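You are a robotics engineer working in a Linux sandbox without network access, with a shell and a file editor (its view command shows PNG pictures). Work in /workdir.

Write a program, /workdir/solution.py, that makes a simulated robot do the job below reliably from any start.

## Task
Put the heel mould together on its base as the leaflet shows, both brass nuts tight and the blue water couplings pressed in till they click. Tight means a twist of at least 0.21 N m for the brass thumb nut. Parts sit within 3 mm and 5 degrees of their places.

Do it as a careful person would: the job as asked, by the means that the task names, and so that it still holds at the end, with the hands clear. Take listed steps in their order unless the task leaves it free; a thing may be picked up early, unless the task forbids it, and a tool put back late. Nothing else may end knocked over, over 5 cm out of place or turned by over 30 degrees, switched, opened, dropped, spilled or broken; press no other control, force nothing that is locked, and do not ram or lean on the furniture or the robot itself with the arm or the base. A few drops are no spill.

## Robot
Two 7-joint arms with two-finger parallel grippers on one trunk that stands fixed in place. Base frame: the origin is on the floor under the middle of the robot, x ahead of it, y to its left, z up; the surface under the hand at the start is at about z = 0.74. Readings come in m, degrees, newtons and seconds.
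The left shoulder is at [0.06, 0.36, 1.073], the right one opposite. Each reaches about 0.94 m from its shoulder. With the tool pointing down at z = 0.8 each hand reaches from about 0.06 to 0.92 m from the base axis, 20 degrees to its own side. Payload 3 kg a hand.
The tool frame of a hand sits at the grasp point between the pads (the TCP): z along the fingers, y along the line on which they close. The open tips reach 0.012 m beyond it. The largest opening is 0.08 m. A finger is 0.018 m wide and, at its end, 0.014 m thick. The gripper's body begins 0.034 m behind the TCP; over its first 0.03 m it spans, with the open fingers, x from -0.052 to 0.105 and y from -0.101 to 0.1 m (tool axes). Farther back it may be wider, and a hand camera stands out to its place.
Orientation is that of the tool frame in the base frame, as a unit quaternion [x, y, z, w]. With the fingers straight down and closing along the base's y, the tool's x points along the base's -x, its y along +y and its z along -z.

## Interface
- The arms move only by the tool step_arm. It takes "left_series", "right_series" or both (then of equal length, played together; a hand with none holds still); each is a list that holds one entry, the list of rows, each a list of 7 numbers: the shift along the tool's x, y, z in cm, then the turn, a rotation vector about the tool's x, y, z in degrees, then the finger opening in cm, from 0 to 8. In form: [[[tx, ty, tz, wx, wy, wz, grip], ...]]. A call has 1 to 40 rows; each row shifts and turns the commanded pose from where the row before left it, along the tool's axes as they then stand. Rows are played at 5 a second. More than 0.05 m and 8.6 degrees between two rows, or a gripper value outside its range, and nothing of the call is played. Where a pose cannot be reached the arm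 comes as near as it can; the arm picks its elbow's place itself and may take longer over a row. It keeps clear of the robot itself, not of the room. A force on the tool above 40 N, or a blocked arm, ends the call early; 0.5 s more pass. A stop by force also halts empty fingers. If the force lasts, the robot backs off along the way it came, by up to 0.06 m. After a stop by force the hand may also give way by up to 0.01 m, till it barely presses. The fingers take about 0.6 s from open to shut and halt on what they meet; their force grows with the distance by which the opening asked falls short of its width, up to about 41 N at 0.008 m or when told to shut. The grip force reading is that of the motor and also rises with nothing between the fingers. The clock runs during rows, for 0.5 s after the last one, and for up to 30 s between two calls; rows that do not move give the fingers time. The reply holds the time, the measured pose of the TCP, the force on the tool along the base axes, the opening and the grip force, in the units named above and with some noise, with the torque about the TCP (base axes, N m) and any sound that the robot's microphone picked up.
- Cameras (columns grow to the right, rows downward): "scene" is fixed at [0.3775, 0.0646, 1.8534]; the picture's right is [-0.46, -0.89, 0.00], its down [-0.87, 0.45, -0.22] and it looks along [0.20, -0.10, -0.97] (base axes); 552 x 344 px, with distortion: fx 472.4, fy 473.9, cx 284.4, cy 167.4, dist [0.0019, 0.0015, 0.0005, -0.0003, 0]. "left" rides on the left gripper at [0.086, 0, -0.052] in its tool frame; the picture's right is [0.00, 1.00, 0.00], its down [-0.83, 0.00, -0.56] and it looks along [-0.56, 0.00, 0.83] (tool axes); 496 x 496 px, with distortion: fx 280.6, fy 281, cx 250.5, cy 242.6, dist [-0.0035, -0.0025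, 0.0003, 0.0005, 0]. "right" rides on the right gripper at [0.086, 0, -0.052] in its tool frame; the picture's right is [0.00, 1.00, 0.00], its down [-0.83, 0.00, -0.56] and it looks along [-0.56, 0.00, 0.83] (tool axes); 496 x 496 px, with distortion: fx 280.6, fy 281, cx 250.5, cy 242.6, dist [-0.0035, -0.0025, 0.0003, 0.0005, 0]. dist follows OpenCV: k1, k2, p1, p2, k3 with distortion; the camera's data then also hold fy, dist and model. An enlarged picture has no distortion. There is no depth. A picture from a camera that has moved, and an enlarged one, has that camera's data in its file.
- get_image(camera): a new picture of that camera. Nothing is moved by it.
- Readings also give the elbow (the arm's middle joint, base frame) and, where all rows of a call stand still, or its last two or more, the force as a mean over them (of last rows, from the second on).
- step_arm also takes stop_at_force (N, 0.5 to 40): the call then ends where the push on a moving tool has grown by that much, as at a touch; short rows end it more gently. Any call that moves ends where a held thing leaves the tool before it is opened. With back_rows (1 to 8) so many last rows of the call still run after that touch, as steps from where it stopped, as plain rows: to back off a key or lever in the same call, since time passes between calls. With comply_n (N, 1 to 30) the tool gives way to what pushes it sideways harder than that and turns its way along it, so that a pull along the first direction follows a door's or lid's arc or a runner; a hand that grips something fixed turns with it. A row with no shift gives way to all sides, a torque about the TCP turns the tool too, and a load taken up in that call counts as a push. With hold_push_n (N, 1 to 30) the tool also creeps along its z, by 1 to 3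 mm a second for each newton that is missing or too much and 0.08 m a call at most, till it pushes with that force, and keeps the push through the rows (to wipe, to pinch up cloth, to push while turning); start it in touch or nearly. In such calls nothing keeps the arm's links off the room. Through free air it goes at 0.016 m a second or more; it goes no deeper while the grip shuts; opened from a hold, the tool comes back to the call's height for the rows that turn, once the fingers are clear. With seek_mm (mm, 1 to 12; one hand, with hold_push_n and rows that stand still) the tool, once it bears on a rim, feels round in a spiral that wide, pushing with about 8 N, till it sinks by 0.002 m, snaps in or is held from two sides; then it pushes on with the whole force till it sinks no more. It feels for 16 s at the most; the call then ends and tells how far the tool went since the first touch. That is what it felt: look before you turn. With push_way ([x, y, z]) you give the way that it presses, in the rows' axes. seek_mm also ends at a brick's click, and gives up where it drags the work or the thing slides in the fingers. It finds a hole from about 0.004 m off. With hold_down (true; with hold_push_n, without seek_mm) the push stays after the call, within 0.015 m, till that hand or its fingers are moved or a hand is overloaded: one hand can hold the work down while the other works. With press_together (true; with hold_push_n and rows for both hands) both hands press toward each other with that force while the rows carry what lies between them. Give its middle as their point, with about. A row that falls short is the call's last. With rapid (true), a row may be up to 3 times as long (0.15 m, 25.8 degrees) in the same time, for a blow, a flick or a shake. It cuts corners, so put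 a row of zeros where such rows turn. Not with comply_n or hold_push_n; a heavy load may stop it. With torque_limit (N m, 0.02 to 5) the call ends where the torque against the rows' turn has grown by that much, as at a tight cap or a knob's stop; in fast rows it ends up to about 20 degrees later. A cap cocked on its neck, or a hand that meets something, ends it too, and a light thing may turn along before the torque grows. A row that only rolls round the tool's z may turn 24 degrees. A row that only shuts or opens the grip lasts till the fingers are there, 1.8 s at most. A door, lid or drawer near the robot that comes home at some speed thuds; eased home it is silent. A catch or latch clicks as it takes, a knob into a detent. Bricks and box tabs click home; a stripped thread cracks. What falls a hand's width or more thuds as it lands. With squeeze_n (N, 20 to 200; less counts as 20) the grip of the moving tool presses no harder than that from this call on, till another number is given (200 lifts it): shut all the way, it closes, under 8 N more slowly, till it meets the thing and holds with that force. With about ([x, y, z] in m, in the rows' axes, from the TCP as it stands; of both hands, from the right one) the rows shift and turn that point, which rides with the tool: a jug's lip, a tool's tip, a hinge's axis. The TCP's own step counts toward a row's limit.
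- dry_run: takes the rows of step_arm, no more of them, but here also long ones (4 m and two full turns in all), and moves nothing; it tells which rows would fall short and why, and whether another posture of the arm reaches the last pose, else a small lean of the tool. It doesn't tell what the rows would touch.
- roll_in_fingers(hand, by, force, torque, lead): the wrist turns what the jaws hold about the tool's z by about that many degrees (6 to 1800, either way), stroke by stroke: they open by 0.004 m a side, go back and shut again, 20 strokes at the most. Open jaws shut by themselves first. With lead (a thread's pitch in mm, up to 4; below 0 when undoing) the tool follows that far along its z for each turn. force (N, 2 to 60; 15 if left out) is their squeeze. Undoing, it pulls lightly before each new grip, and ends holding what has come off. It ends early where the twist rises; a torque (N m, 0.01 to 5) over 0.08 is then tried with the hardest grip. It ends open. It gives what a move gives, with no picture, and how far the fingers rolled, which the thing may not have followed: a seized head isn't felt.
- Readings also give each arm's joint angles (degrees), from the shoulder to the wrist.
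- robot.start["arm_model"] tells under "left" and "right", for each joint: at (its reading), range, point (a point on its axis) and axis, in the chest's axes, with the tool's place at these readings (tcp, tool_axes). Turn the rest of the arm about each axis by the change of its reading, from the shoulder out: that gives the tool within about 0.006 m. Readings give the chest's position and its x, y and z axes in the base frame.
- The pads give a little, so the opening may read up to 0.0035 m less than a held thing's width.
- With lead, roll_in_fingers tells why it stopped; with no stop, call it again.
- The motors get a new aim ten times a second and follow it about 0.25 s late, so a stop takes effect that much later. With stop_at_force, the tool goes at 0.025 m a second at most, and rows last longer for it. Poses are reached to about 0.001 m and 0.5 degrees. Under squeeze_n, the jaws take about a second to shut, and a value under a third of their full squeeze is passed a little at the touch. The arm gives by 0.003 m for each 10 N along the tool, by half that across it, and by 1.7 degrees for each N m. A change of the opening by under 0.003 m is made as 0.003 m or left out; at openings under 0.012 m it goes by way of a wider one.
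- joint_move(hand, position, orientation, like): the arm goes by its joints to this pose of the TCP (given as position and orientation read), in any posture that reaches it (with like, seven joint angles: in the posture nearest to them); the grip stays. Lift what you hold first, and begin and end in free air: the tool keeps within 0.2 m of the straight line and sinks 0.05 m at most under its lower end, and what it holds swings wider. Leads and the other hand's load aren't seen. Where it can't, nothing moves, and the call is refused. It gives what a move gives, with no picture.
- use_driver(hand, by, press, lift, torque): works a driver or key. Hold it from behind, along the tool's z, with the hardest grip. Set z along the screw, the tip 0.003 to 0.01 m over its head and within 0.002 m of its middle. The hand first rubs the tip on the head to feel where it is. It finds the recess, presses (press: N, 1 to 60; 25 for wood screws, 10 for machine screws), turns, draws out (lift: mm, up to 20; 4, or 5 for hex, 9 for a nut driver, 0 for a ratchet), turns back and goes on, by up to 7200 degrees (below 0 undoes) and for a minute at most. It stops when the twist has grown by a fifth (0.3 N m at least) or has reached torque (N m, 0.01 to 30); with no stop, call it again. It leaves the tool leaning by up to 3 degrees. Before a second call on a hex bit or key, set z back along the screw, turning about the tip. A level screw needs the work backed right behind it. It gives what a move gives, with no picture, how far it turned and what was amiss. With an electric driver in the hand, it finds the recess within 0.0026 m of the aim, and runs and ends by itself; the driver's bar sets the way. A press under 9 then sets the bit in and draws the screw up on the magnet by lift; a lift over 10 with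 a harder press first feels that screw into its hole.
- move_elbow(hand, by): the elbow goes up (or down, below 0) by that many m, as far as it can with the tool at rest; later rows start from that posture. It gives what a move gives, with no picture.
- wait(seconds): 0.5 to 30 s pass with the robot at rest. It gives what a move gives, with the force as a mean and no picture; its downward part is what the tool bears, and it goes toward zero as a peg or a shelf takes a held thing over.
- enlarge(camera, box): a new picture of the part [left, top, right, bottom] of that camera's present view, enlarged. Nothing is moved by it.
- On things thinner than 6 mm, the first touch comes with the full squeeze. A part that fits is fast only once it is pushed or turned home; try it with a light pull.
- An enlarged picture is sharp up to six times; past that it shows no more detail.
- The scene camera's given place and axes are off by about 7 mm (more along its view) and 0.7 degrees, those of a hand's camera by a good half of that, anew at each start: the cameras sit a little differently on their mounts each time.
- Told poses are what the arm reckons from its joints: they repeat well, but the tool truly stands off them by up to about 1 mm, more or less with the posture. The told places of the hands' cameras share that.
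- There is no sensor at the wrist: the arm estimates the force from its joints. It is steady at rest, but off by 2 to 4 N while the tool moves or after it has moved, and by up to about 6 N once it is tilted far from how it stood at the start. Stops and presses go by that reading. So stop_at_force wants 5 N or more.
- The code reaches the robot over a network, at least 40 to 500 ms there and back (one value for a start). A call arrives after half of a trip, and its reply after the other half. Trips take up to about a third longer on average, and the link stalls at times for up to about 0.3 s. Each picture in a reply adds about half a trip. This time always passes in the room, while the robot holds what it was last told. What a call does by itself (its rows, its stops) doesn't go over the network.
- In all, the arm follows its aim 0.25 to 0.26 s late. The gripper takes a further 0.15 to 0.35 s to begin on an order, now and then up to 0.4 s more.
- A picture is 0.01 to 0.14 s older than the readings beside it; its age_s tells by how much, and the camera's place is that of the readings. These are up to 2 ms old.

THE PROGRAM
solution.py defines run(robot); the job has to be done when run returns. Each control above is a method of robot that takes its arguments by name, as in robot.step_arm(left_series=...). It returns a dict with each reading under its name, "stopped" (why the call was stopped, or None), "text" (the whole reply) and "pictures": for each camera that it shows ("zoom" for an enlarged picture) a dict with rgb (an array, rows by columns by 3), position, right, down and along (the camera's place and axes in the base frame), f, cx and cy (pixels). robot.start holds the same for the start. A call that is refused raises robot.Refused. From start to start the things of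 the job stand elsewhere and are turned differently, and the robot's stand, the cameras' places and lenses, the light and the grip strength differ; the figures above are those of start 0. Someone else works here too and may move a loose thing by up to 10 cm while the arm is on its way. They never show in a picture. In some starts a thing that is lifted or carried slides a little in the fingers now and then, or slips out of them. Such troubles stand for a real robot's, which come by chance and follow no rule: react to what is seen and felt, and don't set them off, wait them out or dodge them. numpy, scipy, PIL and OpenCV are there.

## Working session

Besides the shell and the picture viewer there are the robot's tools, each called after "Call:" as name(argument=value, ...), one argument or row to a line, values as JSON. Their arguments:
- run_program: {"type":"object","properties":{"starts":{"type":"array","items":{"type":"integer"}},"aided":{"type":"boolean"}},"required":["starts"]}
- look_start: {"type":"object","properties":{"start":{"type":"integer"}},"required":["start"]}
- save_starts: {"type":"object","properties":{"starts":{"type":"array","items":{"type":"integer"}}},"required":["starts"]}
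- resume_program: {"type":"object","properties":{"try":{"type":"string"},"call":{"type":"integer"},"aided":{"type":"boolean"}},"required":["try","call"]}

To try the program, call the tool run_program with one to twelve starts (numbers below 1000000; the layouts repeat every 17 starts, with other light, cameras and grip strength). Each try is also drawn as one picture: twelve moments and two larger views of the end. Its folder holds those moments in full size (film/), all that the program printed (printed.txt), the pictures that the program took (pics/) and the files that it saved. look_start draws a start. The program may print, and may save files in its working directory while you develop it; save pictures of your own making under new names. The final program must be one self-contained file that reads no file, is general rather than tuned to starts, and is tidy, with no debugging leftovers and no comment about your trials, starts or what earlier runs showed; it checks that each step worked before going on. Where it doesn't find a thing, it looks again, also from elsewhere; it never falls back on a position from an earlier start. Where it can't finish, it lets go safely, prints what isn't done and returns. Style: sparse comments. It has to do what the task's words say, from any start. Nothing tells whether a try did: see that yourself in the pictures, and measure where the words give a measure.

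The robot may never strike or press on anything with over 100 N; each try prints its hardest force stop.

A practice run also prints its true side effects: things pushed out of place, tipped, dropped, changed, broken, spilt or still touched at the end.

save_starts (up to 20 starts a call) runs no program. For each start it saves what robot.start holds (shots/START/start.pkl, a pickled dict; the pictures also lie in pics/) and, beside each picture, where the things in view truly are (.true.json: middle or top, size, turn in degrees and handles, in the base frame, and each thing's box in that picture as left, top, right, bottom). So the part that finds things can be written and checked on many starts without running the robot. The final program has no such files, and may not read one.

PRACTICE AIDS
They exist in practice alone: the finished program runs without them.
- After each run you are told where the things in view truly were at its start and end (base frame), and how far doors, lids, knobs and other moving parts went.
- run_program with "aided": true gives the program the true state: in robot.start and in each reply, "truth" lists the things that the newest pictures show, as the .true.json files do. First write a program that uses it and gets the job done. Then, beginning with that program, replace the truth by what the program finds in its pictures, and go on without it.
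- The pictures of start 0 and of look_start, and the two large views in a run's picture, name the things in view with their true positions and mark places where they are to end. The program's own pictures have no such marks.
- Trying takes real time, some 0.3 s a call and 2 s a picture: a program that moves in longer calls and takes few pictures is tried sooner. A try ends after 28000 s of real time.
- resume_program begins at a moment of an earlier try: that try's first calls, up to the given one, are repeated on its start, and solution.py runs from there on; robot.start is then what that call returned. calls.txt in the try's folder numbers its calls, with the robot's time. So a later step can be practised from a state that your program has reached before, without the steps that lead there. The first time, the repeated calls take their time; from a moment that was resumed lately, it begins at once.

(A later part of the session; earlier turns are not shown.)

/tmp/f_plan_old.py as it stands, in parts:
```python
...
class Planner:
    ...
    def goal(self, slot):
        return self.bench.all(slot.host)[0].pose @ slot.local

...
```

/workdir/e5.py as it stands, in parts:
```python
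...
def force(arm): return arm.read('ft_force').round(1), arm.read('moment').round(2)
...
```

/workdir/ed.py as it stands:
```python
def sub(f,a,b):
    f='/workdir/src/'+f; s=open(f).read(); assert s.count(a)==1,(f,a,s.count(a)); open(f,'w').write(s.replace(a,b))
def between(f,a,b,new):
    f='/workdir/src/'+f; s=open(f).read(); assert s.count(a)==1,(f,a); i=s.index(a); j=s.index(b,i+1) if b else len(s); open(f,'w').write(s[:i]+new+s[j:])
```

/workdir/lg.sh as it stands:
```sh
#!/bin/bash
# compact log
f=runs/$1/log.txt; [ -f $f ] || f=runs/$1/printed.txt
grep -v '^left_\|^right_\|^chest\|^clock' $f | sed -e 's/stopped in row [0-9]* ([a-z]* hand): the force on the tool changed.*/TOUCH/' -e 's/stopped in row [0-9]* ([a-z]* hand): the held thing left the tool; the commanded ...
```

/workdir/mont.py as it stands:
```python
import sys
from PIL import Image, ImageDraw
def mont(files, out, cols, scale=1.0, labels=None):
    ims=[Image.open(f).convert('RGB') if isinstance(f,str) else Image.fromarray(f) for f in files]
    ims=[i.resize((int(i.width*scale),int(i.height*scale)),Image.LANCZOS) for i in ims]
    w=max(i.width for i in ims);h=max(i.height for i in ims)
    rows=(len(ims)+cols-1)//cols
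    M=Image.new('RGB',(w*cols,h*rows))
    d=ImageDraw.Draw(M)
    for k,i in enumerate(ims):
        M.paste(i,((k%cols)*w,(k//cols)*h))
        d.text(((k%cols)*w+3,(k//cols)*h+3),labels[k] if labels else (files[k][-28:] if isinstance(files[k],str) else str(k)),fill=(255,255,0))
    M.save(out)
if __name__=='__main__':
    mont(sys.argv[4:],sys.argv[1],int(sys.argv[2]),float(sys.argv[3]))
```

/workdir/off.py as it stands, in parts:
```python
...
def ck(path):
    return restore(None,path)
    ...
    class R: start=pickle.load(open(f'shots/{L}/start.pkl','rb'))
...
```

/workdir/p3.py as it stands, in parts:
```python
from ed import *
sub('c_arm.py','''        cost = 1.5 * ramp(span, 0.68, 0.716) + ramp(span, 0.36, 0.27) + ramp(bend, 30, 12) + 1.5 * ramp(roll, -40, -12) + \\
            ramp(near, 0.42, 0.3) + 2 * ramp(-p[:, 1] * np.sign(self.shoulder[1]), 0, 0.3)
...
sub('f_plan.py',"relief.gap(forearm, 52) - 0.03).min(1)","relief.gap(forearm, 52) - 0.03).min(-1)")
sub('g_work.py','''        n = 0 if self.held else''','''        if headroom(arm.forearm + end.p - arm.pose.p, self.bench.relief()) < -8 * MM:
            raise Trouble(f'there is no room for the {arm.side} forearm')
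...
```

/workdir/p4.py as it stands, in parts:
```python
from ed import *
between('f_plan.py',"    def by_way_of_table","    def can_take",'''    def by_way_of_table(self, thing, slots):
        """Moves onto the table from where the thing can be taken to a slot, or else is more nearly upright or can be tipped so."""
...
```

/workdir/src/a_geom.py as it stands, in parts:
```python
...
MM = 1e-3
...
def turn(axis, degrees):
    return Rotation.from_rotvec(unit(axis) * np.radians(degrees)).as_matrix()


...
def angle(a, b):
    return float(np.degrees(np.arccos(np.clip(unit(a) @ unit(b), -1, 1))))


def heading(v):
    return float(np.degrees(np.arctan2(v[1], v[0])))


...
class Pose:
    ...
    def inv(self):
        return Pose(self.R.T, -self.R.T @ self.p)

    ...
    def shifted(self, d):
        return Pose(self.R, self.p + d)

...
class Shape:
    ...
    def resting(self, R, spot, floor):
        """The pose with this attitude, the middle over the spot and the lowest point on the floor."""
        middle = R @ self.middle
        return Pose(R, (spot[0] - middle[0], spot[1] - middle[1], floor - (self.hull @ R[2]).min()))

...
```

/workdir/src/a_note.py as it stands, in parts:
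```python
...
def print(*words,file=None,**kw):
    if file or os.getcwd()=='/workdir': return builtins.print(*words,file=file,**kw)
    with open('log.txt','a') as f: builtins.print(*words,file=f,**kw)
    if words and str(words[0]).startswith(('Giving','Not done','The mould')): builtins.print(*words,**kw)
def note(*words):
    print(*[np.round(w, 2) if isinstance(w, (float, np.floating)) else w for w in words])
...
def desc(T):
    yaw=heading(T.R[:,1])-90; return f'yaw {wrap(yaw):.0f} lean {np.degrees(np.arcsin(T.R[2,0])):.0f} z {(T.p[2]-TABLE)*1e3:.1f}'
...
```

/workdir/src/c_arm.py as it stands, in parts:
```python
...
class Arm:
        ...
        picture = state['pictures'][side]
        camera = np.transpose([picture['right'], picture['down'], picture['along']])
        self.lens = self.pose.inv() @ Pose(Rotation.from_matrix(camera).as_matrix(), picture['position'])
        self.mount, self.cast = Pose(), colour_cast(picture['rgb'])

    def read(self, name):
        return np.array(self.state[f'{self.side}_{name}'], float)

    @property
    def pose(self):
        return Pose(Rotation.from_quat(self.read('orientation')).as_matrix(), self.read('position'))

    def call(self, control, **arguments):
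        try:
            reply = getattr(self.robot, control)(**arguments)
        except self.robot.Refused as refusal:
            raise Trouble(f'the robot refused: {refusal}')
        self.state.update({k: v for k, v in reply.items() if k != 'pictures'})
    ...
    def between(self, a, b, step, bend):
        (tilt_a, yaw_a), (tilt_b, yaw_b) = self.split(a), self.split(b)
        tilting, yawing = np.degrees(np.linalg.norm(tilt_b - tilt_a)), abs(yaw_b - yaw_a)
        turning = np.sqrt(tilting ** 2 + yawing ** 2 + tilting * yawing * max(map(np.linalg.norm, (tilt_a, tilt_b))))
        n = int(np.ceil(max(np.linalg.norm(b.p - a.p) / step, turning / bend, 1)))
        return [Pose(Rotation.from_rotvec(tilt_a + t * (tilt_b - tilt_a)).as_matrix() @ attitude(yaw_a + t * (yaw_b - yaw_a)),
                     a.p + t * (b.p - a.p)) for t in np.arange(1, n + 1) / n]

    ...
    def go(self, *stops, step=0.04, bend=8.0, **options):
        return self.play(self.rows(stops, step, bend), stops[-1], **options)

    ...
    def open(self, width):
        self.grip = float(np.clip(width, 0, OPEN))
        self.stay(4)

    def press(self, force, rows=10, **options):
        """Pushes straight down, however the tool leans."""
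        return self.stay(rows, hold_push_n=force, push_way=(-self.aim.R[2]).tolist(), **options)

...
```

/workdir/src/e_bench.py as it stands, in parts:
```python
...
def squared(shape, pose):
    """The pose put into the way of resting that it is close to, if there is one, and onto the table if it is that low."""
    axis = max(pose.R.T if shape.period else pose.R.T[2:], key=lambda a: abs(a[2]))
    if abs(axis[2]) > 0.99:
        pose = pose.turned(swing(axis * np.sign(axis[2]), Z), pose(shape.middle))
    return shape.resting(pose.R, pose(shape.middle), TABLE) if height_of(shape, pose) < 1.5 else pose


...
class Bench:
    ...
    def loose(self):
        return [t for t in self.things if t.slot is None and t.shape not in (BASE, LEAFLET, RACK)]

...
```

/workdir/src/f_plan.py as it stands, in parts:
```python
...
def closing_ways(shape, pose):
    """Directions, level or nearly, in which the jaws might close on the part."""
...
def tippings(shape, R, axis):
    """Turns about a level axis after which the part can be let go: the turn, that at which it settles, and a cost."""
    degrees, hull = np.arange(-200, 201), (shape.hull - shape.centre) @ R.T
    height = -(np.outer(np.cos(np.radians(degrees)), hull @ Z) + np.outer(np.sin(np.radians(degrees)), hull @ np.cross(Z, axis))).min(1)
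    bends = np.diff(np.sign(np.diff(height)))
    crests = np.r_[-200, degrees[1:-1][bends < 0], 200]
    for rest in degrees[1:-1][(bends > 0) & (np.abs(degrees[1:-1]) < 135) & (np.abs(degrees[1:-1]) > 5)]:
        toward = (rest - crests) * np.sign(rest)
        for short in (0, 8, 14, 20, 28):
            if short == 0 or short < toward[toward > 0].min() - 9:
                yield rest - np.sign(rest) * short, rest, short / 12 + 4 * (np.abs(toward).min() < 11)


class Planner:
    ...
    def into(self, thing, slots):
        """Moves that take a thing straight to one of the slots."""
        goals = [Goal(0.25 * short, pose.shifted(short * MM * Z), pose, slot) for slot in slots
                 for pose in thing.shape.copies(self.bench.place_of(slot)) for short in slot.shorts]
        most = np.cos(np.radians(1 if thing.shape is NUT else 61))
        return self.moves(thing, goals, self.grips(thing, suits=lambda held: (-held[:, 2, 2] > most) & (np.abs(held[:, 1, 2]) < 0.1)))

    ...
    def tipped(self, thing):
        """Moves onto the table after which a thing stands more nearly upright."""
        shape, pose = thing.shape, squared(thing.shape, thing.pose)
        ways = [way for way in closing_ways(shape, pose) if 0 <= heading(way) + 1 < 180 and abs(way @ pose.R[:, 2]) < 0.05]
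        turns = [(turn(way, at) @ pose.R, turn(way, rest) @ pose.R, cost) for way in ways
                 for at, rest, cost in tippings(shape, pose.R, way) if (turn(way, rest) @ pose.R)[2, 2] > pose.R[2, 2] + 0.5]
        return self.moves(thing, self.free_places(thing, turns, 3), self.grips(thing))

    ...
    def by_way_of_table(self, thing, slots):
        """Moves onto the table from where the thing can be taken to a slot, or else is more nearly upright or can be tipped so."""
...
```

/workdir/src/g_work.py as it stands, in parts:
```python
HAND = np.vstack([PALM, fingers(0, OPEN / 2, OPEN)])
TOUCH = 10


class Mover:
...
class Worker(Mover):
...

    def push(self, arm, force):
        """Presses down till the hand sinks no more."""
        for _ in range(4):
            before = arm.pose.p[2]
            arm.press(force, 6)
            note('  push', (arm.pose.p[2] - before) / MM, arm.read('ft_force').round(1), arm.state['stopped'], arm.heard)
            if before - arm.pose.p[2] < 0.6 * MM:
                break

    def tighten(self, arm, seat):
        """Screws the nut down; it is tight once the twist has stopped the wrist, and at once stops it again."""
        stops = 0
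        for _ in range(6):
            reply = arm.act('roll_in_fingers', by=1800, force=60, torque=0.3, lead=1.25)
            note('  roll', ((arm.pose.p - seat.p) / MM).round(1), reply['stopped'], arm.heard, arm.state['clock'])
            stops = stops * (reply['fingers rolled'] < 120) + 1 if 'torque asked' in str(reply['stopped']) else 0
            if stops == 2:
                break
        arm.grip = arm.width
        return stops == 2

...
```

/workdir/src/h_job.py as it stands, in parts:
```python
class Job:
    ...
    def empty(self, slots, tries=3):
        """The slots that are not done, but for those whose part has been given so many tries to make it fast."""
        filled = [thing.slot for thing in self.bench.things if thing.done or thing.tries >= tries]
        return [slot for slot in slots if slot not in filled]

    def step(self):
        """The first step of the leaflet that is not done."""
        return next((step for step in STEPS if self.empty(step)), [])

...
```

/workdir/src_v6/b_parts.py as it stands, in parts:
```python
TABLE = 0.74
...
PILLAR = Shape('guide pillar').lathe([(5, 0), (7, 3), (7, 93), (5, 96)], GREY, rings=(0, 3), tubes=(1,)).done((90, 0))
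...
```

View /workdir/v/a.png

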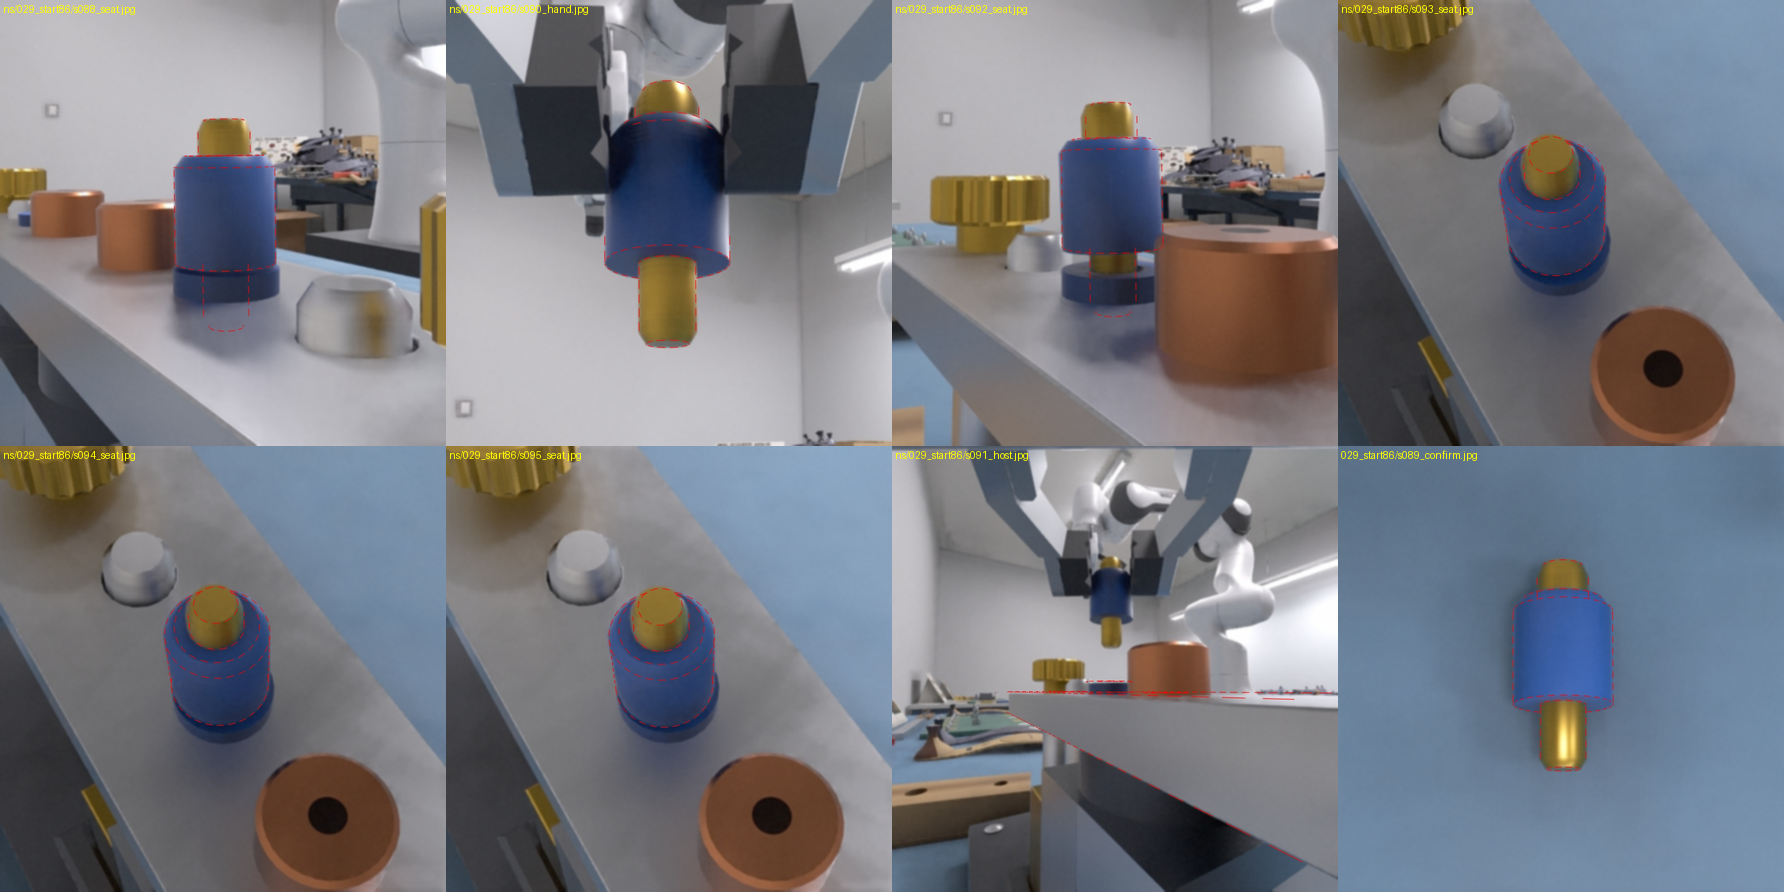

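View /workdir/runs/029_start86/film.png

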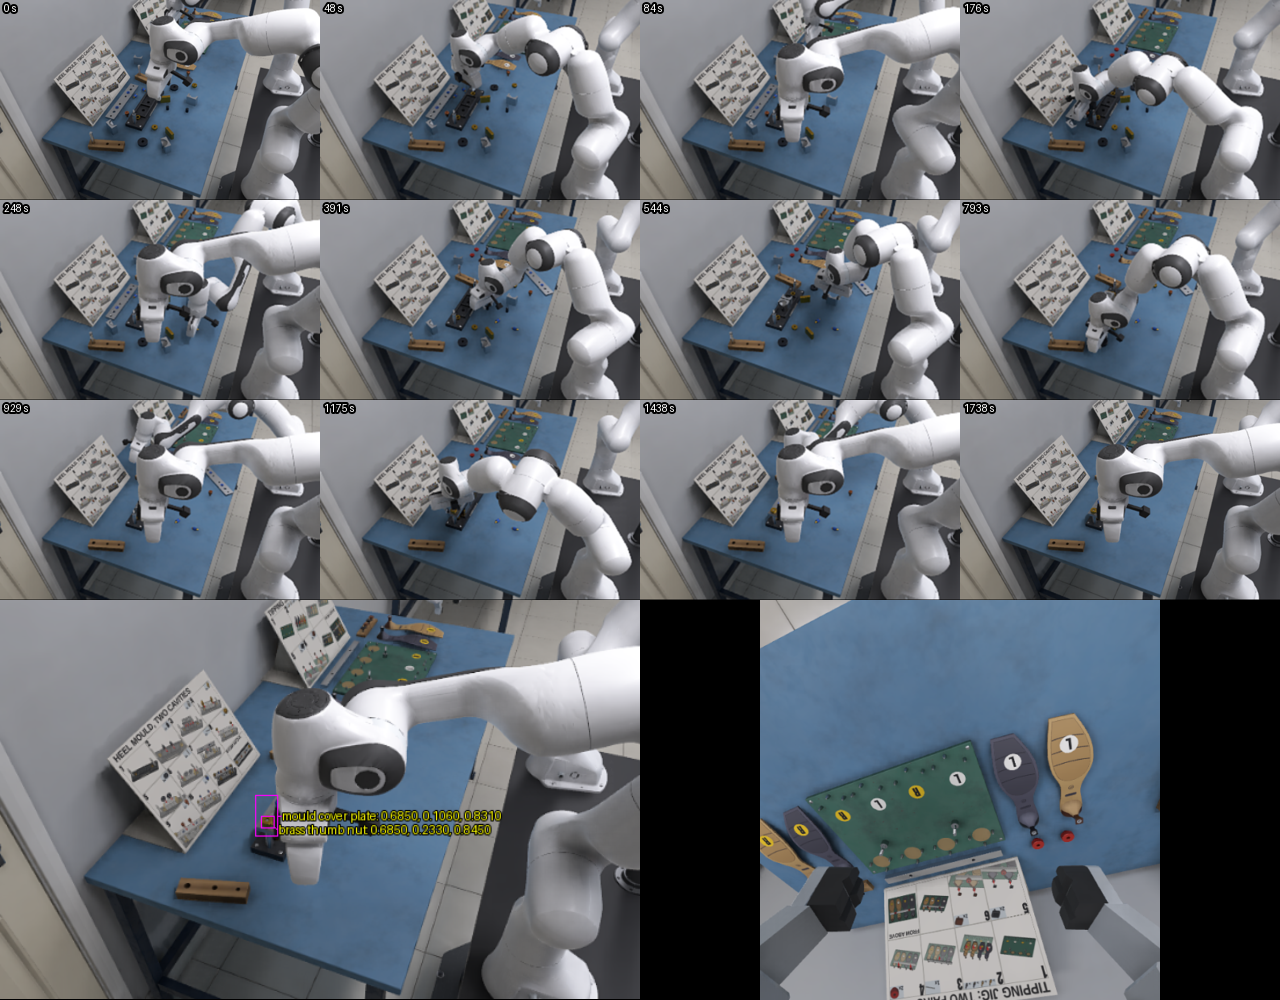

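```bash
cd /workdir && W=150 ./lg.sh 029_start91 | awk '/clock 1083.5/{p=1} p{print; n++} n>16{exit}'; echo ...; W=150 ./lg.sh 029_start91 | awk '/secure water coupling at \+64/{p=1} p' | head -60
```

```text
== thumb nut [0.545 -0.305 0.749] to thumb nut at +128 mm right 2.94 yaw -60 lean 0 z 19.1 > yaw 45 lean -0 z 114.7 clock 1083.5
 s060 confirm 0.91 0.95 12.28 0.45 0.0
 lower [-0. 0.3 -0.4] [1.7 -1.3 -0.3] None 
 shut 28.8 30.4 31.8
 s061 in hand 0.87 1 [-0.4 -1. -0.4] [-0.2 0.2 0. ]
 s062 host 0.89 [1.7 1.3 -0.2]
 lower [-0.6 0.4 -0.2] [1.3 -2.4 -3.2] None 
 lower [0.1 -0.4 15.1] [-0.6 0.6 -0.3] TOUCH
 STOP stopped in row 8 (right hand): the force on the tool passed its limit at 40 N (the readings are from after the stop); the commanded pose is now 
 lower [0.3 0.4 6.1] [0. -0.2 0.5] stopped in row 8 (right hand): the force on the tool passed its limit at 40 N (the readings are from after the stop
 roll [-1.5 -1.5 3.3] None stops so far: 1, the hardest at 40 N | fingers rolled: 1010.0 | strokes: 7 1186.9
 roll [-2.9 -2.7 2.5] None stops so far: 1, the hardest at 40 N | fingers rolled: 900.0 | strokes: 6 1252.7
 roll [-0.8 -0.5 2.1] TWIST stops so far: 1, the hardest at 40 N | fingers rolled: 260.0 | strokes: 4 1290.0
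 roll [-0.8 -0.1 2.1] TWIST stops so far: 1, the hardest at 40 N | fingers rolled: 1.0 | strokes: 2 1302.9
 s063 seated [0.84 0.79 0.78] [0.7 0.3 0.2] True
CK ck_1308.1.pkl real 1206
== sprue bush [0.6 -0.065 0.757] to sprue bush at -32 mm right 0.54 yaw 0 lean 0 z 33.5 > yaw 60 lean -0 z 108.9 clock 1308.1
...
== secure water coupling at +64 mm 2.66 0
 lower [0.5 -0.4 2.5] [-2.5 2.7 4.5] None stops so far: 1, the hardest at 40 N
 push -0.3 [-7.9 4.4 27.5] None stops so far: 1, the hardest at 40 N
 HEARD heard: snap | stops so far: 1, the hardest at 40 N 1645.0
 STOP stopped in row 7 (left hand): the force on the tool passed its limit at 40 N (the readings are from after the stop); the commanded pose is now t
 lower [2.7 -2. 0.2] [-0.9 1.6 2.3] stopped in row 7 (left hand): the force on the tool passed its limit at 40 N (the readings are from after the stop
 s079 seated [0.81 0.76 0.74] [-0.9 0.3 0.7] True
CK ck_1653.0.pkl real 1492
== water coupling [0.626 -0.119 0.749] to [0.448 -0.017 0.749] left 13.14 yaw 8 lean -20 z 15.7 > yaw -142 lean -20 z 15.7 clock 1653.0
 elbow left 36.79
 elbow now 2.4 [-0.1 0.4 0. ]
 s080 confirm 0.86 0.97 9.72 1.16 0.25
 lower [0.4 -0.3 -0.1] [-0.1 1.8 -1.1] None stops so far: 2, the hardest at 40 N
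 shut 16.0 28.87 31.7
Retrying: the grip on the water coupling failed
CK ck_1675.1.pkl real 1506
== water coupling [0.625 -0.12 0.749] to [0.439 -0.014 0.749] left 13.71 yaw -172 lean 40 z 16.6 > yaw 8 lean 40 z 16.6 clock 1675.1
 s081 confirm 0.88 0.96 9.54 7.49 45.14
 s082 confirm again 0.87 0.96 9.2 7.7 46.0
Retrying: the water coupling lies otherwise than thought
CK ck_1714.0.pkl real 1532
== water coupling [0.621 -0.113 0.751] to water coupling at -64 mm left 7.51 yaw -173 lean 35 z 17.5 > yaw -120 lean -55 z 115.7 clock 1714.0
 s083 confirm 0.9 0.97 10.28 0.65 0.8
 lower [-0.3 0. -0.6] [-0.1 -0.4 0.3] None stops so far: 2, the hardest at 40 N
 shut 15.7 17.0 32.4
 elbow left 29.75
 elbow now 9.24 [-0.7 -0.4 0.7]
 s084 in hand 0.91 1 [-0.5 -0.3 0.6] [-0. 0.1 0. ]
 s085 host 0.83 [-0.5 0. 0.6]
 lower [0.7 0.5 0.4] [0.8 2.9 -0.6] None stops so far: 2, the hardest at 40 N
 lower [-0.6 0.1 5.8] [1.7 1.5 1.6] TOUCH
 push -2.6 [-7.7 7.2 25.6] None stops so far: 2, the hardest at 40 N
 push -0.1 [-7.2 6.9 25.3] None stops so far: 2, the hardest at 40 N
 s086 seated [0.37 0.81 0.24] [-0.5 0.2 4.6] False
CK ck_1764.1.pkl real 1581
== secure water coupling at -64 mm 4.63 0
 lower [1. -0.1 4. ] [-3. 3.9 8.2] None stops so far: 2, the hardest at 40 N
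 push -0.1 [-9.4 7.5 28.5] None stops so far: 2, the hardest at 40 N
 HEARD heard: snap | stops so far: 3, the hardest at 54 N 1781.8
 STOP stopped in row 9 (left hand): the force on the tool passed its limit at 54 N (the readings are from after the stop); the commanded pose is now t
 lower [2.4 -0.5 0.9] [-4.3 3.4 -0.5] stopped in row 9 (left hand): the force on the tool passed its limit at 54 N (the readings are from after the st
 s087 seated [0.82 0.78 0.75] [-0.6 0.3 0.5] True
CK ck_1787.5.pkl real 1604
The mould is assembled.
```

```bash
cd /workdir && W=140 ./lg.sh 029_start88 | awk '/^== guide pillar \[0.689/{p=1} p' | grep -v '^CK\|  no \|socket\|review' | head -50; W=140 ./lg.sh 029_start88 | grep '^== guide' | tail -3
```

```text
== guide pillar [0.689 0.27 0.747] to [0.496 -0.048 0.74 ] left 7.08 yaw -93 lean -30 z 16.4 > yaw 27 lean 60 z 49.7 clock 984.9
 s059 confirm 0.06 0.01 -10.02 3.77 1.02
 s060 confirm again 0.04 0.0 -10.49 3.11 0.44
Retrying: the guide pillar is not where it was
found guide pillar [0.509 -0.2176 0.747 ] 89 0.57 0.93 5.71 0.0 0
== guide pillar [0.509 -0.218 0.747] to [0.529 0.017 0.741] right 6.9 yaw 120 lean -30 z 16.4 > yaw -30 lean 53 z 49.9 clock 1010.7
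 s061 confirm 0.74 0.89 7.57 7.91 0.59
 s062 confirm again 0.76 0.91 8.16 7.43 179.29
Retrying: the guide pillar lies otherwise than thought
== guide pillar [0.504 -0.223 0.747] to [0.487 -0.057 0.741] right 8.53 yaw 119 lean 35 z 16.3 > yaw 119 lean -49 z 50.1 clock 1034.0
 s063 confirm 0.65 0.8 5.5 0.82 0.89
 lower [0.5 0.2 -0.3] [-0.6 -1. -2. ] None 
 shut 13.0 14.0 41.2
 s064 in hand 0.88 1 [1. 1. 0.7] [-0.2 -0. 0.3]
 lower [0.4 0.7 -0.2] [-2.3 -0.7 5.8] None 
 HEARD heard: thud 1070.1
 s065 confirm 0.49 0.73 2.45 47.4 102.4
 s066 confirm again 0.5 0.71 2.52 47.94 77.24
== guide pillar [0.492 -0.023 0.747] to [0.487 -0.057 0.741] right 7.31 yaw 76 lean 35 z 16.3 > yaw 120 lean -49 z 50.1 clock 1085.4
 s067 confirm 0.64 0.78 5.27 23.62 179.16
 s068 confirm again 0.73 0.87 7.33 23.36 0.11
Retrying: the guide pillar lies otherwise than thought
== guide pillar [0.498 -0. 0.747] to [0.487 -0.057 0.741] right 7.31 yaw 75 lean 35 z 16.3 > yaw 120 lean -49 z 50.1 clock 1104.0
 unwind right True 33.04 [37. -40. -47. 136. -29. 76. 25.]
 s069 confirm 0.72 0.79 6.47 0.34 0.06
 lower [-0.5 -0.1 -0.6] [-3. 0. 1.3] None 
 shut 13.2 13.96 41.2
 elbow right 36.88
 elbow now 2.65 [0.1 0.2 -0.5]
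 s070 in hand 0.86 1 [0.8 1.1 0.6] [-0. -0. 0.1]
 lower [0.2 -0.1 -0.3] [-1.5 -0.8 2.9] None 
 HEARD heard: thud 1146.2
 s071 confirm 0.71 0.89 7.1 45.69 76.82
 s072 confirm again 0.62 0.88 5.79 48.14 76.83
== guide pillar [0.491 -0.023 0.747] to [0.529 -0.001 0.741] left 8.18 yaw -106 lean -30 z 16.3 > yaw 28 lean 53 z 49.9 clock 1161.3
 s073 confirm 0.77 0.91 8.29 5.8 0.11
 s074 confirm again 0.77 0.89 8.17 5.7 0.02
 lower [-0.2 0. -0.3] [1. -0.7 0.2] None 
 shut 13.0 13.79 41.2
 s075 in hand 0.81 1 [0.3 -0. 0.1] [-0. -0.1 -0. ]
 lower [-0.1 -0. 0.7] [-0.9 0.8 6.8] None 
 HEARD heard: thud 1220.4
 s076 confirm 0.64 0.54 3.12 5.87 1.63
 s077 confirm again 0.55 0.62 2.52 47.13 102.78
== guide pillar [0.496 0.008 0.747] to [0.502 -0.059 0.741] right 7.03 yaw 165 lean -30 z 16.4 > yaw 15 lean 53 z 49.9 clock 1235.4
 s078 confirm 0.46 0.65 1.42 5.53 1.94
 s079 confirm again 0.63 0.94 6.55 22.67 0.06
Retrying: the guide pillar lies otherwise than thought
== guide pillar [0.474 0.012 0.747] to [0.502 -0.059 0.741] right 7.05 yaw 165 lean -30 z 16.4 > yaw 15 lean 53 z 49.9 clock 1262.4
 s080 confirm 0.57 0.83 4.59 2.95 0.18
== guide pillar [0.477 0.006 0.747] to [0.504 -0.057 0.741] right 7.37 yaw -167 lean -30 z 16.3 > yaw 27 lean 53 z 49.9 clock 2395.8
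== guide pillar [0.459 -0.057 0.747] to [0.496 -0.048 0.74 ] right 6.75 yaw 158 lean -30 z 16.4 > yaw -7 lean 60 z 49.7 clock 2525.2
== guide pillar [0.496 -0.048 0.788] to guide pillar at -96 mm right 0.17 yaw -165 lean 0 z 89.6 > yaw 52 lean -0 z 95.6 clock 2583.3
```

```bash
cd /workdir && cat off.py | head -30; cat > t5.py <<'E'
exec(open('off.py').read())
job=ck('029_start88/ck_1034.0.pkl'); B=job.bench; P=job.planner
t=[t for t in B.loose() if t.shape is PILLAR][0]; pose=squared(PILLAR,t.pose)
print(angle(pose.R[:,2],Z))
for way in closing_ways(PILLAR,pose): print(way.round(2),[(int(a),int(b),round(c,1)) for a,b,c in tippings(PILLAR,pose.R,way)])
slots=job.empty(job.step())
for m in P.into(t,slots)[:3]: print(m.cost,m.arm.side,desc(m.grasp),desc(m.goal.pose@m.held.inv()))
E
python3 t5.py
```

```text
"offline harness"
import pickle,glob,sys,time,json,re,os
for f in sorted(glob.glob('/workdir/src/[a-y]_*.py')): exec(compile(open(f).read(),f,'exec'))
from mont import mont
np.set_printoptions(suppress=True,linewidth=170)
def load(f):
    start,out,*rest=pickle.load(open(f,"rb")); globals()["BASE0"]=Pose(*rest); st=dict(start); arms={s:Arm(None,st,s) for s in ('left','right')}; views=[]
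    for side,pic,state in out:
        st.update({k:v for k,v in state.items() if k!='pictures'}); views.append(View(pic,arms[side]))
    return arms,views
def draw(v,things,relief=None,k=2):
    im=cv2.resize((255*(rgb_of(v)/255.)**0.75).astype(np.uint8),None,fx=k,fy=k)
    for sh,T in things:
        for s in sights(sh,T,[v],relief or Relief()):
            P=T(s.points); t=s.tangents@T.R.T*sh.pitch*MM*.3
            for a,b in zip(v.pixel(P-t),v.pixel(P+t)):
                cv2.line(im,tuple((((a+.5)*k-.5)*16).astype(int).tolist()),tuple((((b+.5)*k-.5)*16).astype(int).tolist()),(255,0,0),1,cv2.LINE_AA,4)
    return im[::-1,::-1].copy()
PAL=np.array([(40,70,110),(200,200,200),(70,40,70),(255,220,0),(255,80,30),(0,60,255),(150,110,70)])
def paint(v):
    s=v.stuff/255.; s=s*np.array([1,1,1.05,1,1,1,.9])[:,None,None]
    im=(PAL[s.argmax(0)]*s.max(0).clip(0,1)[...,None]).astype(np.uint8); im[v.hand<9]=(0,120,0); return cv2.resize(im[::-1,::-1],None,fx=2,fy=2)
SH={s.name:s for s in (BASE,PLATE,CAVITY,PIN,LOCK,SEAT,PILLAR,NUT,SPRUE,COUPLING,RACK,LEAFLET)}
def world(d):
    arms,views=load(d+'/survey.pkl'); th,cl,top,m=pickle.load(open(d+'/world.pkl','rb')); W=Bench(); W.clutter,W.top=cl,top
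    for n,R,p in th: W.add(SH[n],Pose(R,p))
    W.base=W.things[0]
    for s,a in arms.items(): a.mount=Pose(*m[s])
    return arms,views,W
def crops(views,P,things,n=3,half=45,relief=None):
89.99881643588861
[0.87 0.49 0.  ] [(-90, -90, np.float64(4.0)), (90, 90, np.float64(4.0))]
[ 0.84  0.47 -0.26] [(-90, -90, np.float64(4.0)), (90, 90, np.float64(4.0))]
[-0.84 -0.47 -0.26] [(-90, -90, np.float64(4.0)), (90, 90, np.float64(4.0))]
[-0.87 -0.49  0.  ] [(-90, -90, np.float64(4.0)), (90, 90, np.float64(4.0))]
[-0.84 -0.47  0.26] [(-90, -90, np.float64(4.0)), (90, 90, np.float64(4.0))]
[0.84 0.47 0.26] [(-90, -90, np.float64(4.0)), (90, 90, np.float64(4.0))]
```

```bash
cd /workdir && python3 - <<'E'
from ed import *
sub('f_plan.py',"if 0 <= heading(way) + 1 < 180 and abs(way @ pose.R[:, 2]) < 0.05]","if 0 <= heading(way) + 1 < 180 and abs(way @ pose.R[:, 2]) + abs(way[2]) < 0.05]")
E
cat > t5.py <<'E'
exec(open('off.py').read())
job=ck('029_start88/ck_1034.0.pkl'); B=job.bench; P=job.planner
t=[t for t in B.loose() if t.shape is PILLAR][0]; pose=squared(PILLAR,t.pose)
slots=job.empty(job.step()); print([s.name for s in slots])
for m in P.by_way_of_table(t,slots)[:3]: print('table',m.cost,m.arm.side,desc(m.grasp),desc(m.goal.pose@m.held.inv()),angle(m.goal.pose.R[:,2],Z))
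for shorts in ((0,),(0,4,8),(0,6,12,18)):
  for s in slots: s.shorts=shorts
  for yaw in (0,90,180,270):
    t.pose=PILLAR.resting(turn(Z,yaw)@pose.R,(0.48,-0.05),TABLE)
    for m in P.into(t,slots)[:1]: print(shorts,yaw,round(m.cost,1),m.arm.side,desc(m.grasp),desc(m.goal.pose@m.held.inv()),(m.held.inv().p/MM).round(),((m.goal.pose.p-m.goal.settled.p)/MM)[2])
E
python3 t5.py
```

```text
['guide pillar at -96 mm']
table 9.857459350985069 right yaw 119 lean 35 z 16.3 yaw 134 lean -55 z 55.9 0.0011835640219946284
table 10.035368965236339 right yaw 119 lean 35 z 16.3 yaw 134 lean -55 z 55.9 0.0011835640219946284
table 10.369739361889978 right yaw 119 lean 35 z 16.3 yaw 134 lean -55 z 55.9 0.0011835640219946284
(0,) 0 12.2 right yaw 119 lean 43 z 17.5 yaw 106 lean -47 z 89.3 [-10.  -0.  83.] 0.0
(0,) 90 10.9 left yaw -151 lean 46 z 17.4 yaw -119 lean -44 z 80.4 [-10.  -0.  74.] 0.0
(0,) 180 10.8 left yaw -61 lean 46 z 17.4 yaw -119 lean -44 z 80.4 [-10.  -0.  74.] 0.0
(0,) 270 9.6 left yaw 29 lean 46 z 17.4 yaw -119 lean -44 z 80.4 [-10.  -0.  74.] 0.0
(0, 4, 8) 0 12.2 right yaw 119 lean 43 z 17.5 yaw 106 lean -47 z 89.3 [-10.  -0.  83.] 0.0
(0, 4, 8) 90 10.9 left yaw -151 lean 46 z 17.4 yaw -119 lean -44 z 80.4 [-10.  -0.  74.] 0.0
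(0, 4, 8) 180 10.5 left yaw -61 lean 40 z 17.6 yaw -119 lean -50 z 82.1 [-11.  -0.  68.] 8.000000000000007
(0, 4, 8) 270 9.6 left yaw 29 lean 46 z 17.4 yaw -119 lean -44 z 80.4 [-10.  -0.  74.] 0.0
(0, 6, 12, 18) 0 12.2 right yaw 119 lean 43 z 17.5 yaw 106 lean -47 z 89.3 [-10.  -0.  83.] 0.0
(0, 6, 12, 18) 90 10.9 left yaw -151 lean 46 z 17.4 yaw -119 lean -44 z 80.4 [-10.  -0.  74.] 0.0
(0, 6, 12, 18) 180 10.6 left yaw -61 lean 40 z 17.6 yaw -119 lean -50 z 83.1 [-11.  -0.  71.] 6.000000000000005
(0, 6, 12, 18) 270 9.6 left yaw 29 lean 46 z 17.4 yaw -119 lean -44 z 80.4 [-10.  -0.  74.] 0.0
```

```bash
cd /workdir && cat res.sh; grep -n ' 1618.4 \| 1666.4 ' runs/029_start86/calls.txt; grep -n ' 1714.0 \| 1764.1 ' runs/029_start91/calls.txt; for d in runs/02[5689]_*; do ./lg.sh ${d#runs/} | awk -v d=${d#runs/} '/^==/{k=$2 $3 $4} /^ push/{ if (k ~ /coupling/) s=s " " $2 } /HEARD.*snap/{s=s " SNAP"} /STOP.*limit/{if (k ~ /coupling/) s=s " STOP"} /^==.*coupling.* to water/{s=s " |"} /secure water/{s=s " sec"} END{print d, s}'; done | cut -c1-150
```

```text
#!/bin/bash
# res.sh TRY CLOCK [body.py] : builds solution.py that resumes from that checkpoint; prints the call number
cat src/[a-y]_*.py > solution.py
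cat >> solution.py <<EOT

def run(robot):
    job = restore(robot, '$1/ck_$2.pkl')
    try:
        body(job)
    except (Trouble, Halt) as trouble:
        print('Giving up:', trouble)
        job.finish()
def body(job):
    job.assemble(); job.finish()
EOT
[ -n "$3" ] && cat $3 >> solution.py
grep -n " $2" runs/$1/calls.txt | cut -c1-100 | tail -3
653:653 1618.4 s step_arm
677:677 1666.4 s step_arm
671:671 1714.0 s step_arm
696:696 1764.1 s step_arm
025_start37 
025_start38 
025_start39 
025_start40 
025_start65 
025_start67 
025_start68 
026_start71  | -4.8 0.0
026_start72  | SNAP -5.8 -0.1 | -4.0 0.0 sec SNAP -1.5 0.0
026_start73  | -2.9 SNAP -3.0 -0.5 | SNAP -6.1 -0.1
026_start74  | SNAP -5.5 -0.1 | SNAP -4.8 -0.1
026_start75 
026_start76  | SNAP -5.3 -0.5 | -4.3 0.0 sec SNAP -0.8 -0.1
026_start77  | -1.2 -0.4 sec -0.1 SNAP STOP | SNAP -5.4 -0.2
026_start78  | -2.9 -0.1 sec SNAP -1.9 -0.1 | SNAP -4.8 -0.5
028_start79  | SNAP -4.1 -0.1 | SNAP -4.4 0.0 | sec -0.6 -0.1
028_start80  | -1.9 -1.1 SNAP -1.5 -0.1 | SNAP -4.0 0.0
028_start81  | -4.6 SNAP 0.0 | -5.0 0.0 sec SNAP -0.9 -0.1
028_start82  | SNAP -4.9 0.0 | SNAP -5.5 0.0
028_start83  | SNAP -5.3 0.0 | SNAP -5.7 -0.1
028_start84  | -4.4 0.0 sec SNAP -1.1 0.0 | -3.8 -0.5 sec SNAP -1.7 0.0
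028_start85 
028_start92  | SNAP -4.0 0.0 | SNAP -4.8 -0.1
029_start86  | SNAP -5.1 0.0 | -2.3 -0.1 sec -0.3 STOP sec -0.4 STOP sec -0.5 STOP
029_start87 
029_start88  | -3.8 -2.9 -0.1 sec SNAP -1.1 -0.1 | -4.9 0.0 sec SNAP -1.3 -0.1
029_start89  | SNAP -5.0 0.0 | -5.0 0.0 sec SNAP -1.2 -0.1
029_start90  | SNAP -7.1 -0.1 | SNAP -5.7 0.0
029_start91  | -4.0 0.0 sec -0.3 SNAP STOP | -2.6 -0.1 sec -0.1 SNAP STOP
029_start93  | -4.6 0.0 sec SNAP -1.1 -0.1 | -2.2 -0.1 sec SNAP -1.9 0.0
029_start94  | SNAP -5.1 0.0 | SNAP -4.9 0.0
```

```bash
cd /workdir && W=130 ./lg.sh 028_start79 | awk '/^== water coupling/{p=1} p' | grep -v ' lower\|shut\|elbow\|in hand\|host' | tail -26
```

```text
 s093 seated [0.65 0.6 0.78] [2. -0.2 1. ] 0.33 True
CK ck_1765.1.pkl real 1683
== water coupling [0.665 -0.414 0.748] to [0.465 0.009 0.749] right 5.3 yaw 76 lean 20 z 16.3 > yaw 31 lean 20 z 16.7 clock 1765.1
 unwind right True 43.42 [-133. 48. 127. 134. -37. 82. 32.]
 s094 confirm 0.88 0.99 10.1 0.69 0.51
 s096 confirm 0.88 0.97 10.05 1.9 0.02
CK ck_1817.8.pkl real 1723
== water coupling [0.45 0.002 0.749] to water coupling at +64 mm left 3.92 yaw -149 lean 35 z 16.3 > yaw -75 lean -55 z 116.7 cloc
 s097 confirm 0.92 0.97 10.39 0.56 0.34
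 HEARD heard: snap 1866.0
 push -4.4 [-3.1 2.5 24.2] None heard: snap
 push 0.0 [-3.1 2.4 26.4] None 
 s100 seated [0.49 0.57 0.63] [0.4 5.5 0.9] 0.52 True
Retrying: the water coupling does not sit right
CK ck_1876.2.pkl real 1788
== water coupling [0.635 0.024 0.847] to water coupling at +64 mm left 0.34 yaw -75 lean 0 z 116.4 > yaw -60 lean -0 z 115.5 clock
 s101 confirm 0.86 0.97 9.5 6.05 0.23
 s102 confirm again 0.85 0.98 9.37 5.97 0.09
Retrying: the water coupling lies otherwise than thought
CK ck_1891.3.pkl real 1796
== secure water coupling at +64 mm 0.86 0
 push -0.6 [-7.4 4.1 28.9] None 
 push -0.1 [-10.1 5.3 29.5] None 
 s103 seated [0.77 0.71 0.72] [0.5 -0.4 -1.1] 0.74 True
CK ck_1911.1.pkl real 1816
The mould is assembled.
```

```bash
cd /workdir && python3 - <<'E'
from ed import *
sub('f_plan.py',"short / 12 + 4 * (np.abs(toward).min() < 11)","short / 12 + 6 * (np.abs(toward).min() < 11)")
between('c_arm.py',"    def press(self","    @property\n    def heard",'''    def press(self, force, aside):
        """Pushes straight down, however the tool leans, and shifts aside meanwhile."""
        return self.go(*[self.aim.shifted(aside)] * 6, hold_push_n=force, push_way=(-self.aim.R[2]).tolist())

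''')
between('g_work.py',"    def push(self","    def tighten",'''    def push(self, arm, force):
        """Presses down till the hand sinks no more. Under load it strays aside and cants the part, so it yields to that force."""
        aside = np.zeros(3)
        for _ in range(6):
            before = arm.pose.p
            arm.press(force, aside)
            aside = np.clip(GIVE * arm.read('ft_force'), -2 * MM, 2 * MM) * (1, 1, 0)
            note('  push', ((arm.pose.p - before) / MM).round(1), arm.read('ft_force').round(1), arm.read('moment').round(2), arm.state['stopped'], arm.heard)
            if before[2] - arm.pose.p[2] < 0.6 * MM and np.linalg.norm(aside) < 0.5 * MM:
                break

''')
sub('g_work.py',"TOUCH = 10\n","TOUCH = 10\nGIVE = 0.15 * MM\n")
E
sed -n '/def stay/,/def heard/p' src/c_arm.py; ./res.sh 029_start86 1618.4
```

```text
    def stay(self, n=2, **options):
        return self.go(*[self.aim] * n, **options)

    def open(self, width):
        self.grip = float(np.clip(width, 0, OPEN))
        self.stay(4)

    def press(self, force, aside):
        """Pushes straight down, however the tool leans, and shifts aside meanwhile."""
        return self.go(*[self.aim.shifted(aside)] * 6, hold_push_n=force, push_way=(-self.aim.R[2]).tolist())

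    @property
    def heard(self):
653:653 1618.4 s step_arm
```

Call:
resume_program(
  try="029_start86",
  call=653,
)

```text
start 86: the program ran to its end; ended at 1680 s after 29 calls; force stops 0; side effects: none; picture: runs/030_start86/film.png
truly, at the start (base frame, m): mould cover plate middle [0.826, 0.101, 0.748], turned -90.0 degrees; core pin middle [0.575, 0.068, 0.758], turned -100.0 degrees; cavity block middle [0.489, 0.31, 0.766], turned -134.0 degrees; cavity block middle [0.775, 0.305, 0.766], turned 63.0 degrees; brass locking block middle [0.5, 0.233, 0.761], turned -124.0 degrees; seat core middle [0.602, 0.322, 0.748], turned -170.0 degrees; guide pillar middle [0.807, 0.419, 0.792], turned -74.0 degrees; copper sprue bush middle [0.751, 0.193, 0.756], turned -45.0 degrees; core pin middle [0.473, 0.046, 0.758], turned 115.0 degrees; cavity block middle [0.47, -0.025, 0.766], turned 83.0 degrees; cavity block middle [0.903, -0.254, 0.766], turned 97.0 degrees; brass locking block middle [0.608, 0.019, 0.761], turned 119.0 degrees; seat core middle [0.601, -0.102, 0.748], turned -89.0 degrees; guide pillar middle [0.826, -0.116, 0.792], turned -103.0 degrees; copper sprue bush middle [0.563, -0.246, 0.756], turned 158.0 degrees; brass thumb nut middle [0.585, 0.219, 0.749], turned 100.0 degrees
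truly, at the end (base frame, m): mould cover plate middle [0.685, 0.106, 0.831], turned -90.0 degrees; core pin middle [0.685, 0.138, 0.764], turned -100.0 degrees; cavity block middle [0.685, 0.123, 0.786], turned -90.0 degrees; cavity block middle [0.685, 0.088, 0.786], turned 90.0 degrees; brass locking block middle [0.685, 0.173, 0.781], turned -90.0 degrees; seat core middle [0.684, 0.138, 0.815], turned -169.0 degrees; guide pillar middle [0.685, 0.202, 0.794], turned 105.0 degrees; copper sprue bush middle [0.685, 0.138, 0.832], turned 75.0 degrees; core pin middle [0.685, 0.073, 0.764], turned 115.0 degrees; cavity block middle [0.685, 0.152, 0.786], turned 90.0 degrees; cavity block middle [0.685, 0.059, 0.786], turned -90.0 degrees; brass locking block middle [0.685, 0.037, 0.781], turned 90.0 degrees; seat core middle [0.685, 0.073, 0.815], turned -74.0 degrees; guide pillar middle [0.685, 0.01, 0.794], turned 15.0 degrees; copper sprue bush middle [0.685, 0.074, 0.832], turned 123.0 degrees; brass thumb nut middle [0.685, 0.233, 0.845], turned 148.0 degrees
The mould is assembled.
```

```bash
cd /workdir; W=170 ./lg.sh 030_start86
```

```text
== water coupling [0.397 0.153 0.749] to water coupling at -64 mm left 5.08 yaw 1 lean 30 z 16.4 > yaw -120 lean -60 z 118.5 clock 1618.4
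 s001 confirm 0.87 0.97 9.92 0.83 0.0
 lower [0.3 0. 1.1] [-0.6 -0.7 3. ] None 
 shut 15.4 17.0 37.0
 s002 in hand 0.91 1 [0.1 0.6 0.3] [0. -0.1 -0.1]
 s003 host 0.47 [1.5 0. -0.6]
 lower [0.3 0.4 1.3] [-0.9 -0.2 0. ] None 
 lower [-0.8 0.3 4.2] [0.1 0.4 -1.3] TOUCH
 HEARD heard: snap 1656.1
 push [0.4 0. -5.2] [-5.7 2.6 18.3] [-0.3 0.05 -0.12] None heard: snap
 push [-0.2 0.1 -1. ] [-5.6 3.7 24.7] [-0.39 0.18 -0.12] None 
 push [-0.3 0.2 -0.4] [-3.9 1.5 24.2] [-0.46 0.2 -0.07] None 
 push [-0.2 0. -2.1] [-3.5 1.4 23.8] [-0.49 0.07 0.01] None 
 push [0. 0.1 -0.5] [-0.3 -0.8 25.2] [-0.48 0.07 0.03] None 
 s004 seated [0.84 0.8 0.52] [-0.1 0.1 -1.5] True
CK ck_1672.1.pkl real 1203
The mould is assembled.
```

```bash
cd /workdir && python3 - <<'E'
from ed import *
sub('g_work.py',"        aside = np.zeros(3)\n        for _ in range(6):","        aside, snaps = np.zeros(3), arm.snaps\n        for _ in range(6):")
sub('g_work.py',"if before[2] - arm.pose.p[2] < 0.6 * MM and np.linalg.norm(aside) < 0.5 * MM:","if arm.snaps > snaps or before[2] - arm.pose.p[2] < 0.6 * MM and np.linalg.norm(aside) < 0.5 * MM:")
E
./res.sh 029_start86 1666.4
```

```text
677:677 1666.4 s step_arm
```

Call:
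resume_program(
  try="029_start86",
  call=677,
)

```text
start 86: the program ran to its end; ended at 1698 s after 15 calls; force stops 0; side effects: none; picture: runs/031_start86/film.png
truly, at the start (base frame, m): mould cover plate middle [0.826, 0.101, 0.748], turned -90.0 degrees; core pin middle [0.575, 0.068, 0.758], turned -100.0 degrees; cavity block middle [0.489, 0.31, 0.766], turned -134.0 degrees; cavity block middle [0.775, 0.305, 0.766], turned 63.0 degrees; brass locking block middle [0.5, 0.233, 0.761], turned -124.0 degrees; seat core middle [0.602, 0.322, 0.748], turned -170.0 degrees; guide pillar middle [0.807, 0.419, 0.792], turned -74.0 degrees; copper sprue bush middle [0.751, 0.193, 0.756], turned -45.0 degrees; core pin middle [0.473, 0.046, 0.758], turned 115.0 degrees; cavity block middle [0.47, -0.025, 0.766], turned 83.0 degrees; cavity block middle [0.903, -0.254, 0.766], turned 97.0 degrees; brass locking block middle [0.608, 0.019, 0.761], turned 119.0 degrees; seat core middle [0.601, -0.102, 0.748], turned -89.0 degrees; guide pillar middle [0.826, -0.116, 0.792], turned -103.0 degrees; copper sprue bush middle [0.563, -0.246, 0.756], turned 158.0 degrees; brass thumb nut middle [0.585, 0.219, 0.749], turned 100.0 degrees
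truly, at the end (base frame, m): mould cover plate middle [0.685, 0.106, 0.831], turned -90.0 degrees; cavity block middle [0.685, 0.123, 0.786], turned -90.0 degrees; cavity block middle [0.685, 0.088, 0.786], turned 90.0 degrees; brass locking block middle [0.685, 0.173, 0.781], turned -90.0 degrees; seat core middle [0.684, 0.138, 0.815], turned -169.0 degrees; guide pillar middle [0.685, 0.202, 0.794], turned 105.0 degrees; copper sprue bush middle [0.685, 0.138, 0.832], turned 75.0 degrees; cavity block middle [0.685, 0.152, 0.786], turned 90.0 degrees; cavity block middle [0.685, 0.059, 0.786], turned -90.0 degrees; brass locking block middle [0.685, 0.037, 0.781], turned 90.0 degrees; seat core middle [0.685, 0.073, 0.815], turned -74.0 degrees; guide pillar middle [0.685, 0.01, 0.794], turned 15.0 degrees; copper sprue bush middle [0.686, 0.074, 0.832], turned 125.0 degrees; brass thumb nut middle [0.685, 0.233, 0.845], turned 148.0 degrees; water coupling middle [0.685, 0.17, 0.846], turned -43.0 degrees; brass thumb nut middle [0.685, -0.023, 0.845], turned 7.0 degrees
The mould is assembled.
```

```bash
cd /workdir; W=170 ./lg.sh $(ls runs | tail -1)
```

```text
== secure water coupling at -64 mm 2.2 0
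 lower [0. -0.1 2.4] [-1.8 2.1 8.2] None 
 push [1. -0.8 -0.6] [-7.1 5.3 26.9] [-0.04 -0.04 0.26] None 
 push [0. 0. 0.] [-6. 3.6 27.6] [-0.05 -0.05 0.25] None 
 push [-0.5 0.4 -0.2] [-4.7 1.8 28.5] [-0.03 -0.2 0.14] None 
 HEARD heard: snap 1685.4
 push [-0.8 0.4 -2.7] [-7.1 3.9 30.1] [0.06 -0.13 0.21] None heard: snap
 s001 seated [0.83 0.78 0.75] [0.1 0.3 -0.9] True
CK ck_1690.8.pkl real 76
The mould is assembled.
```

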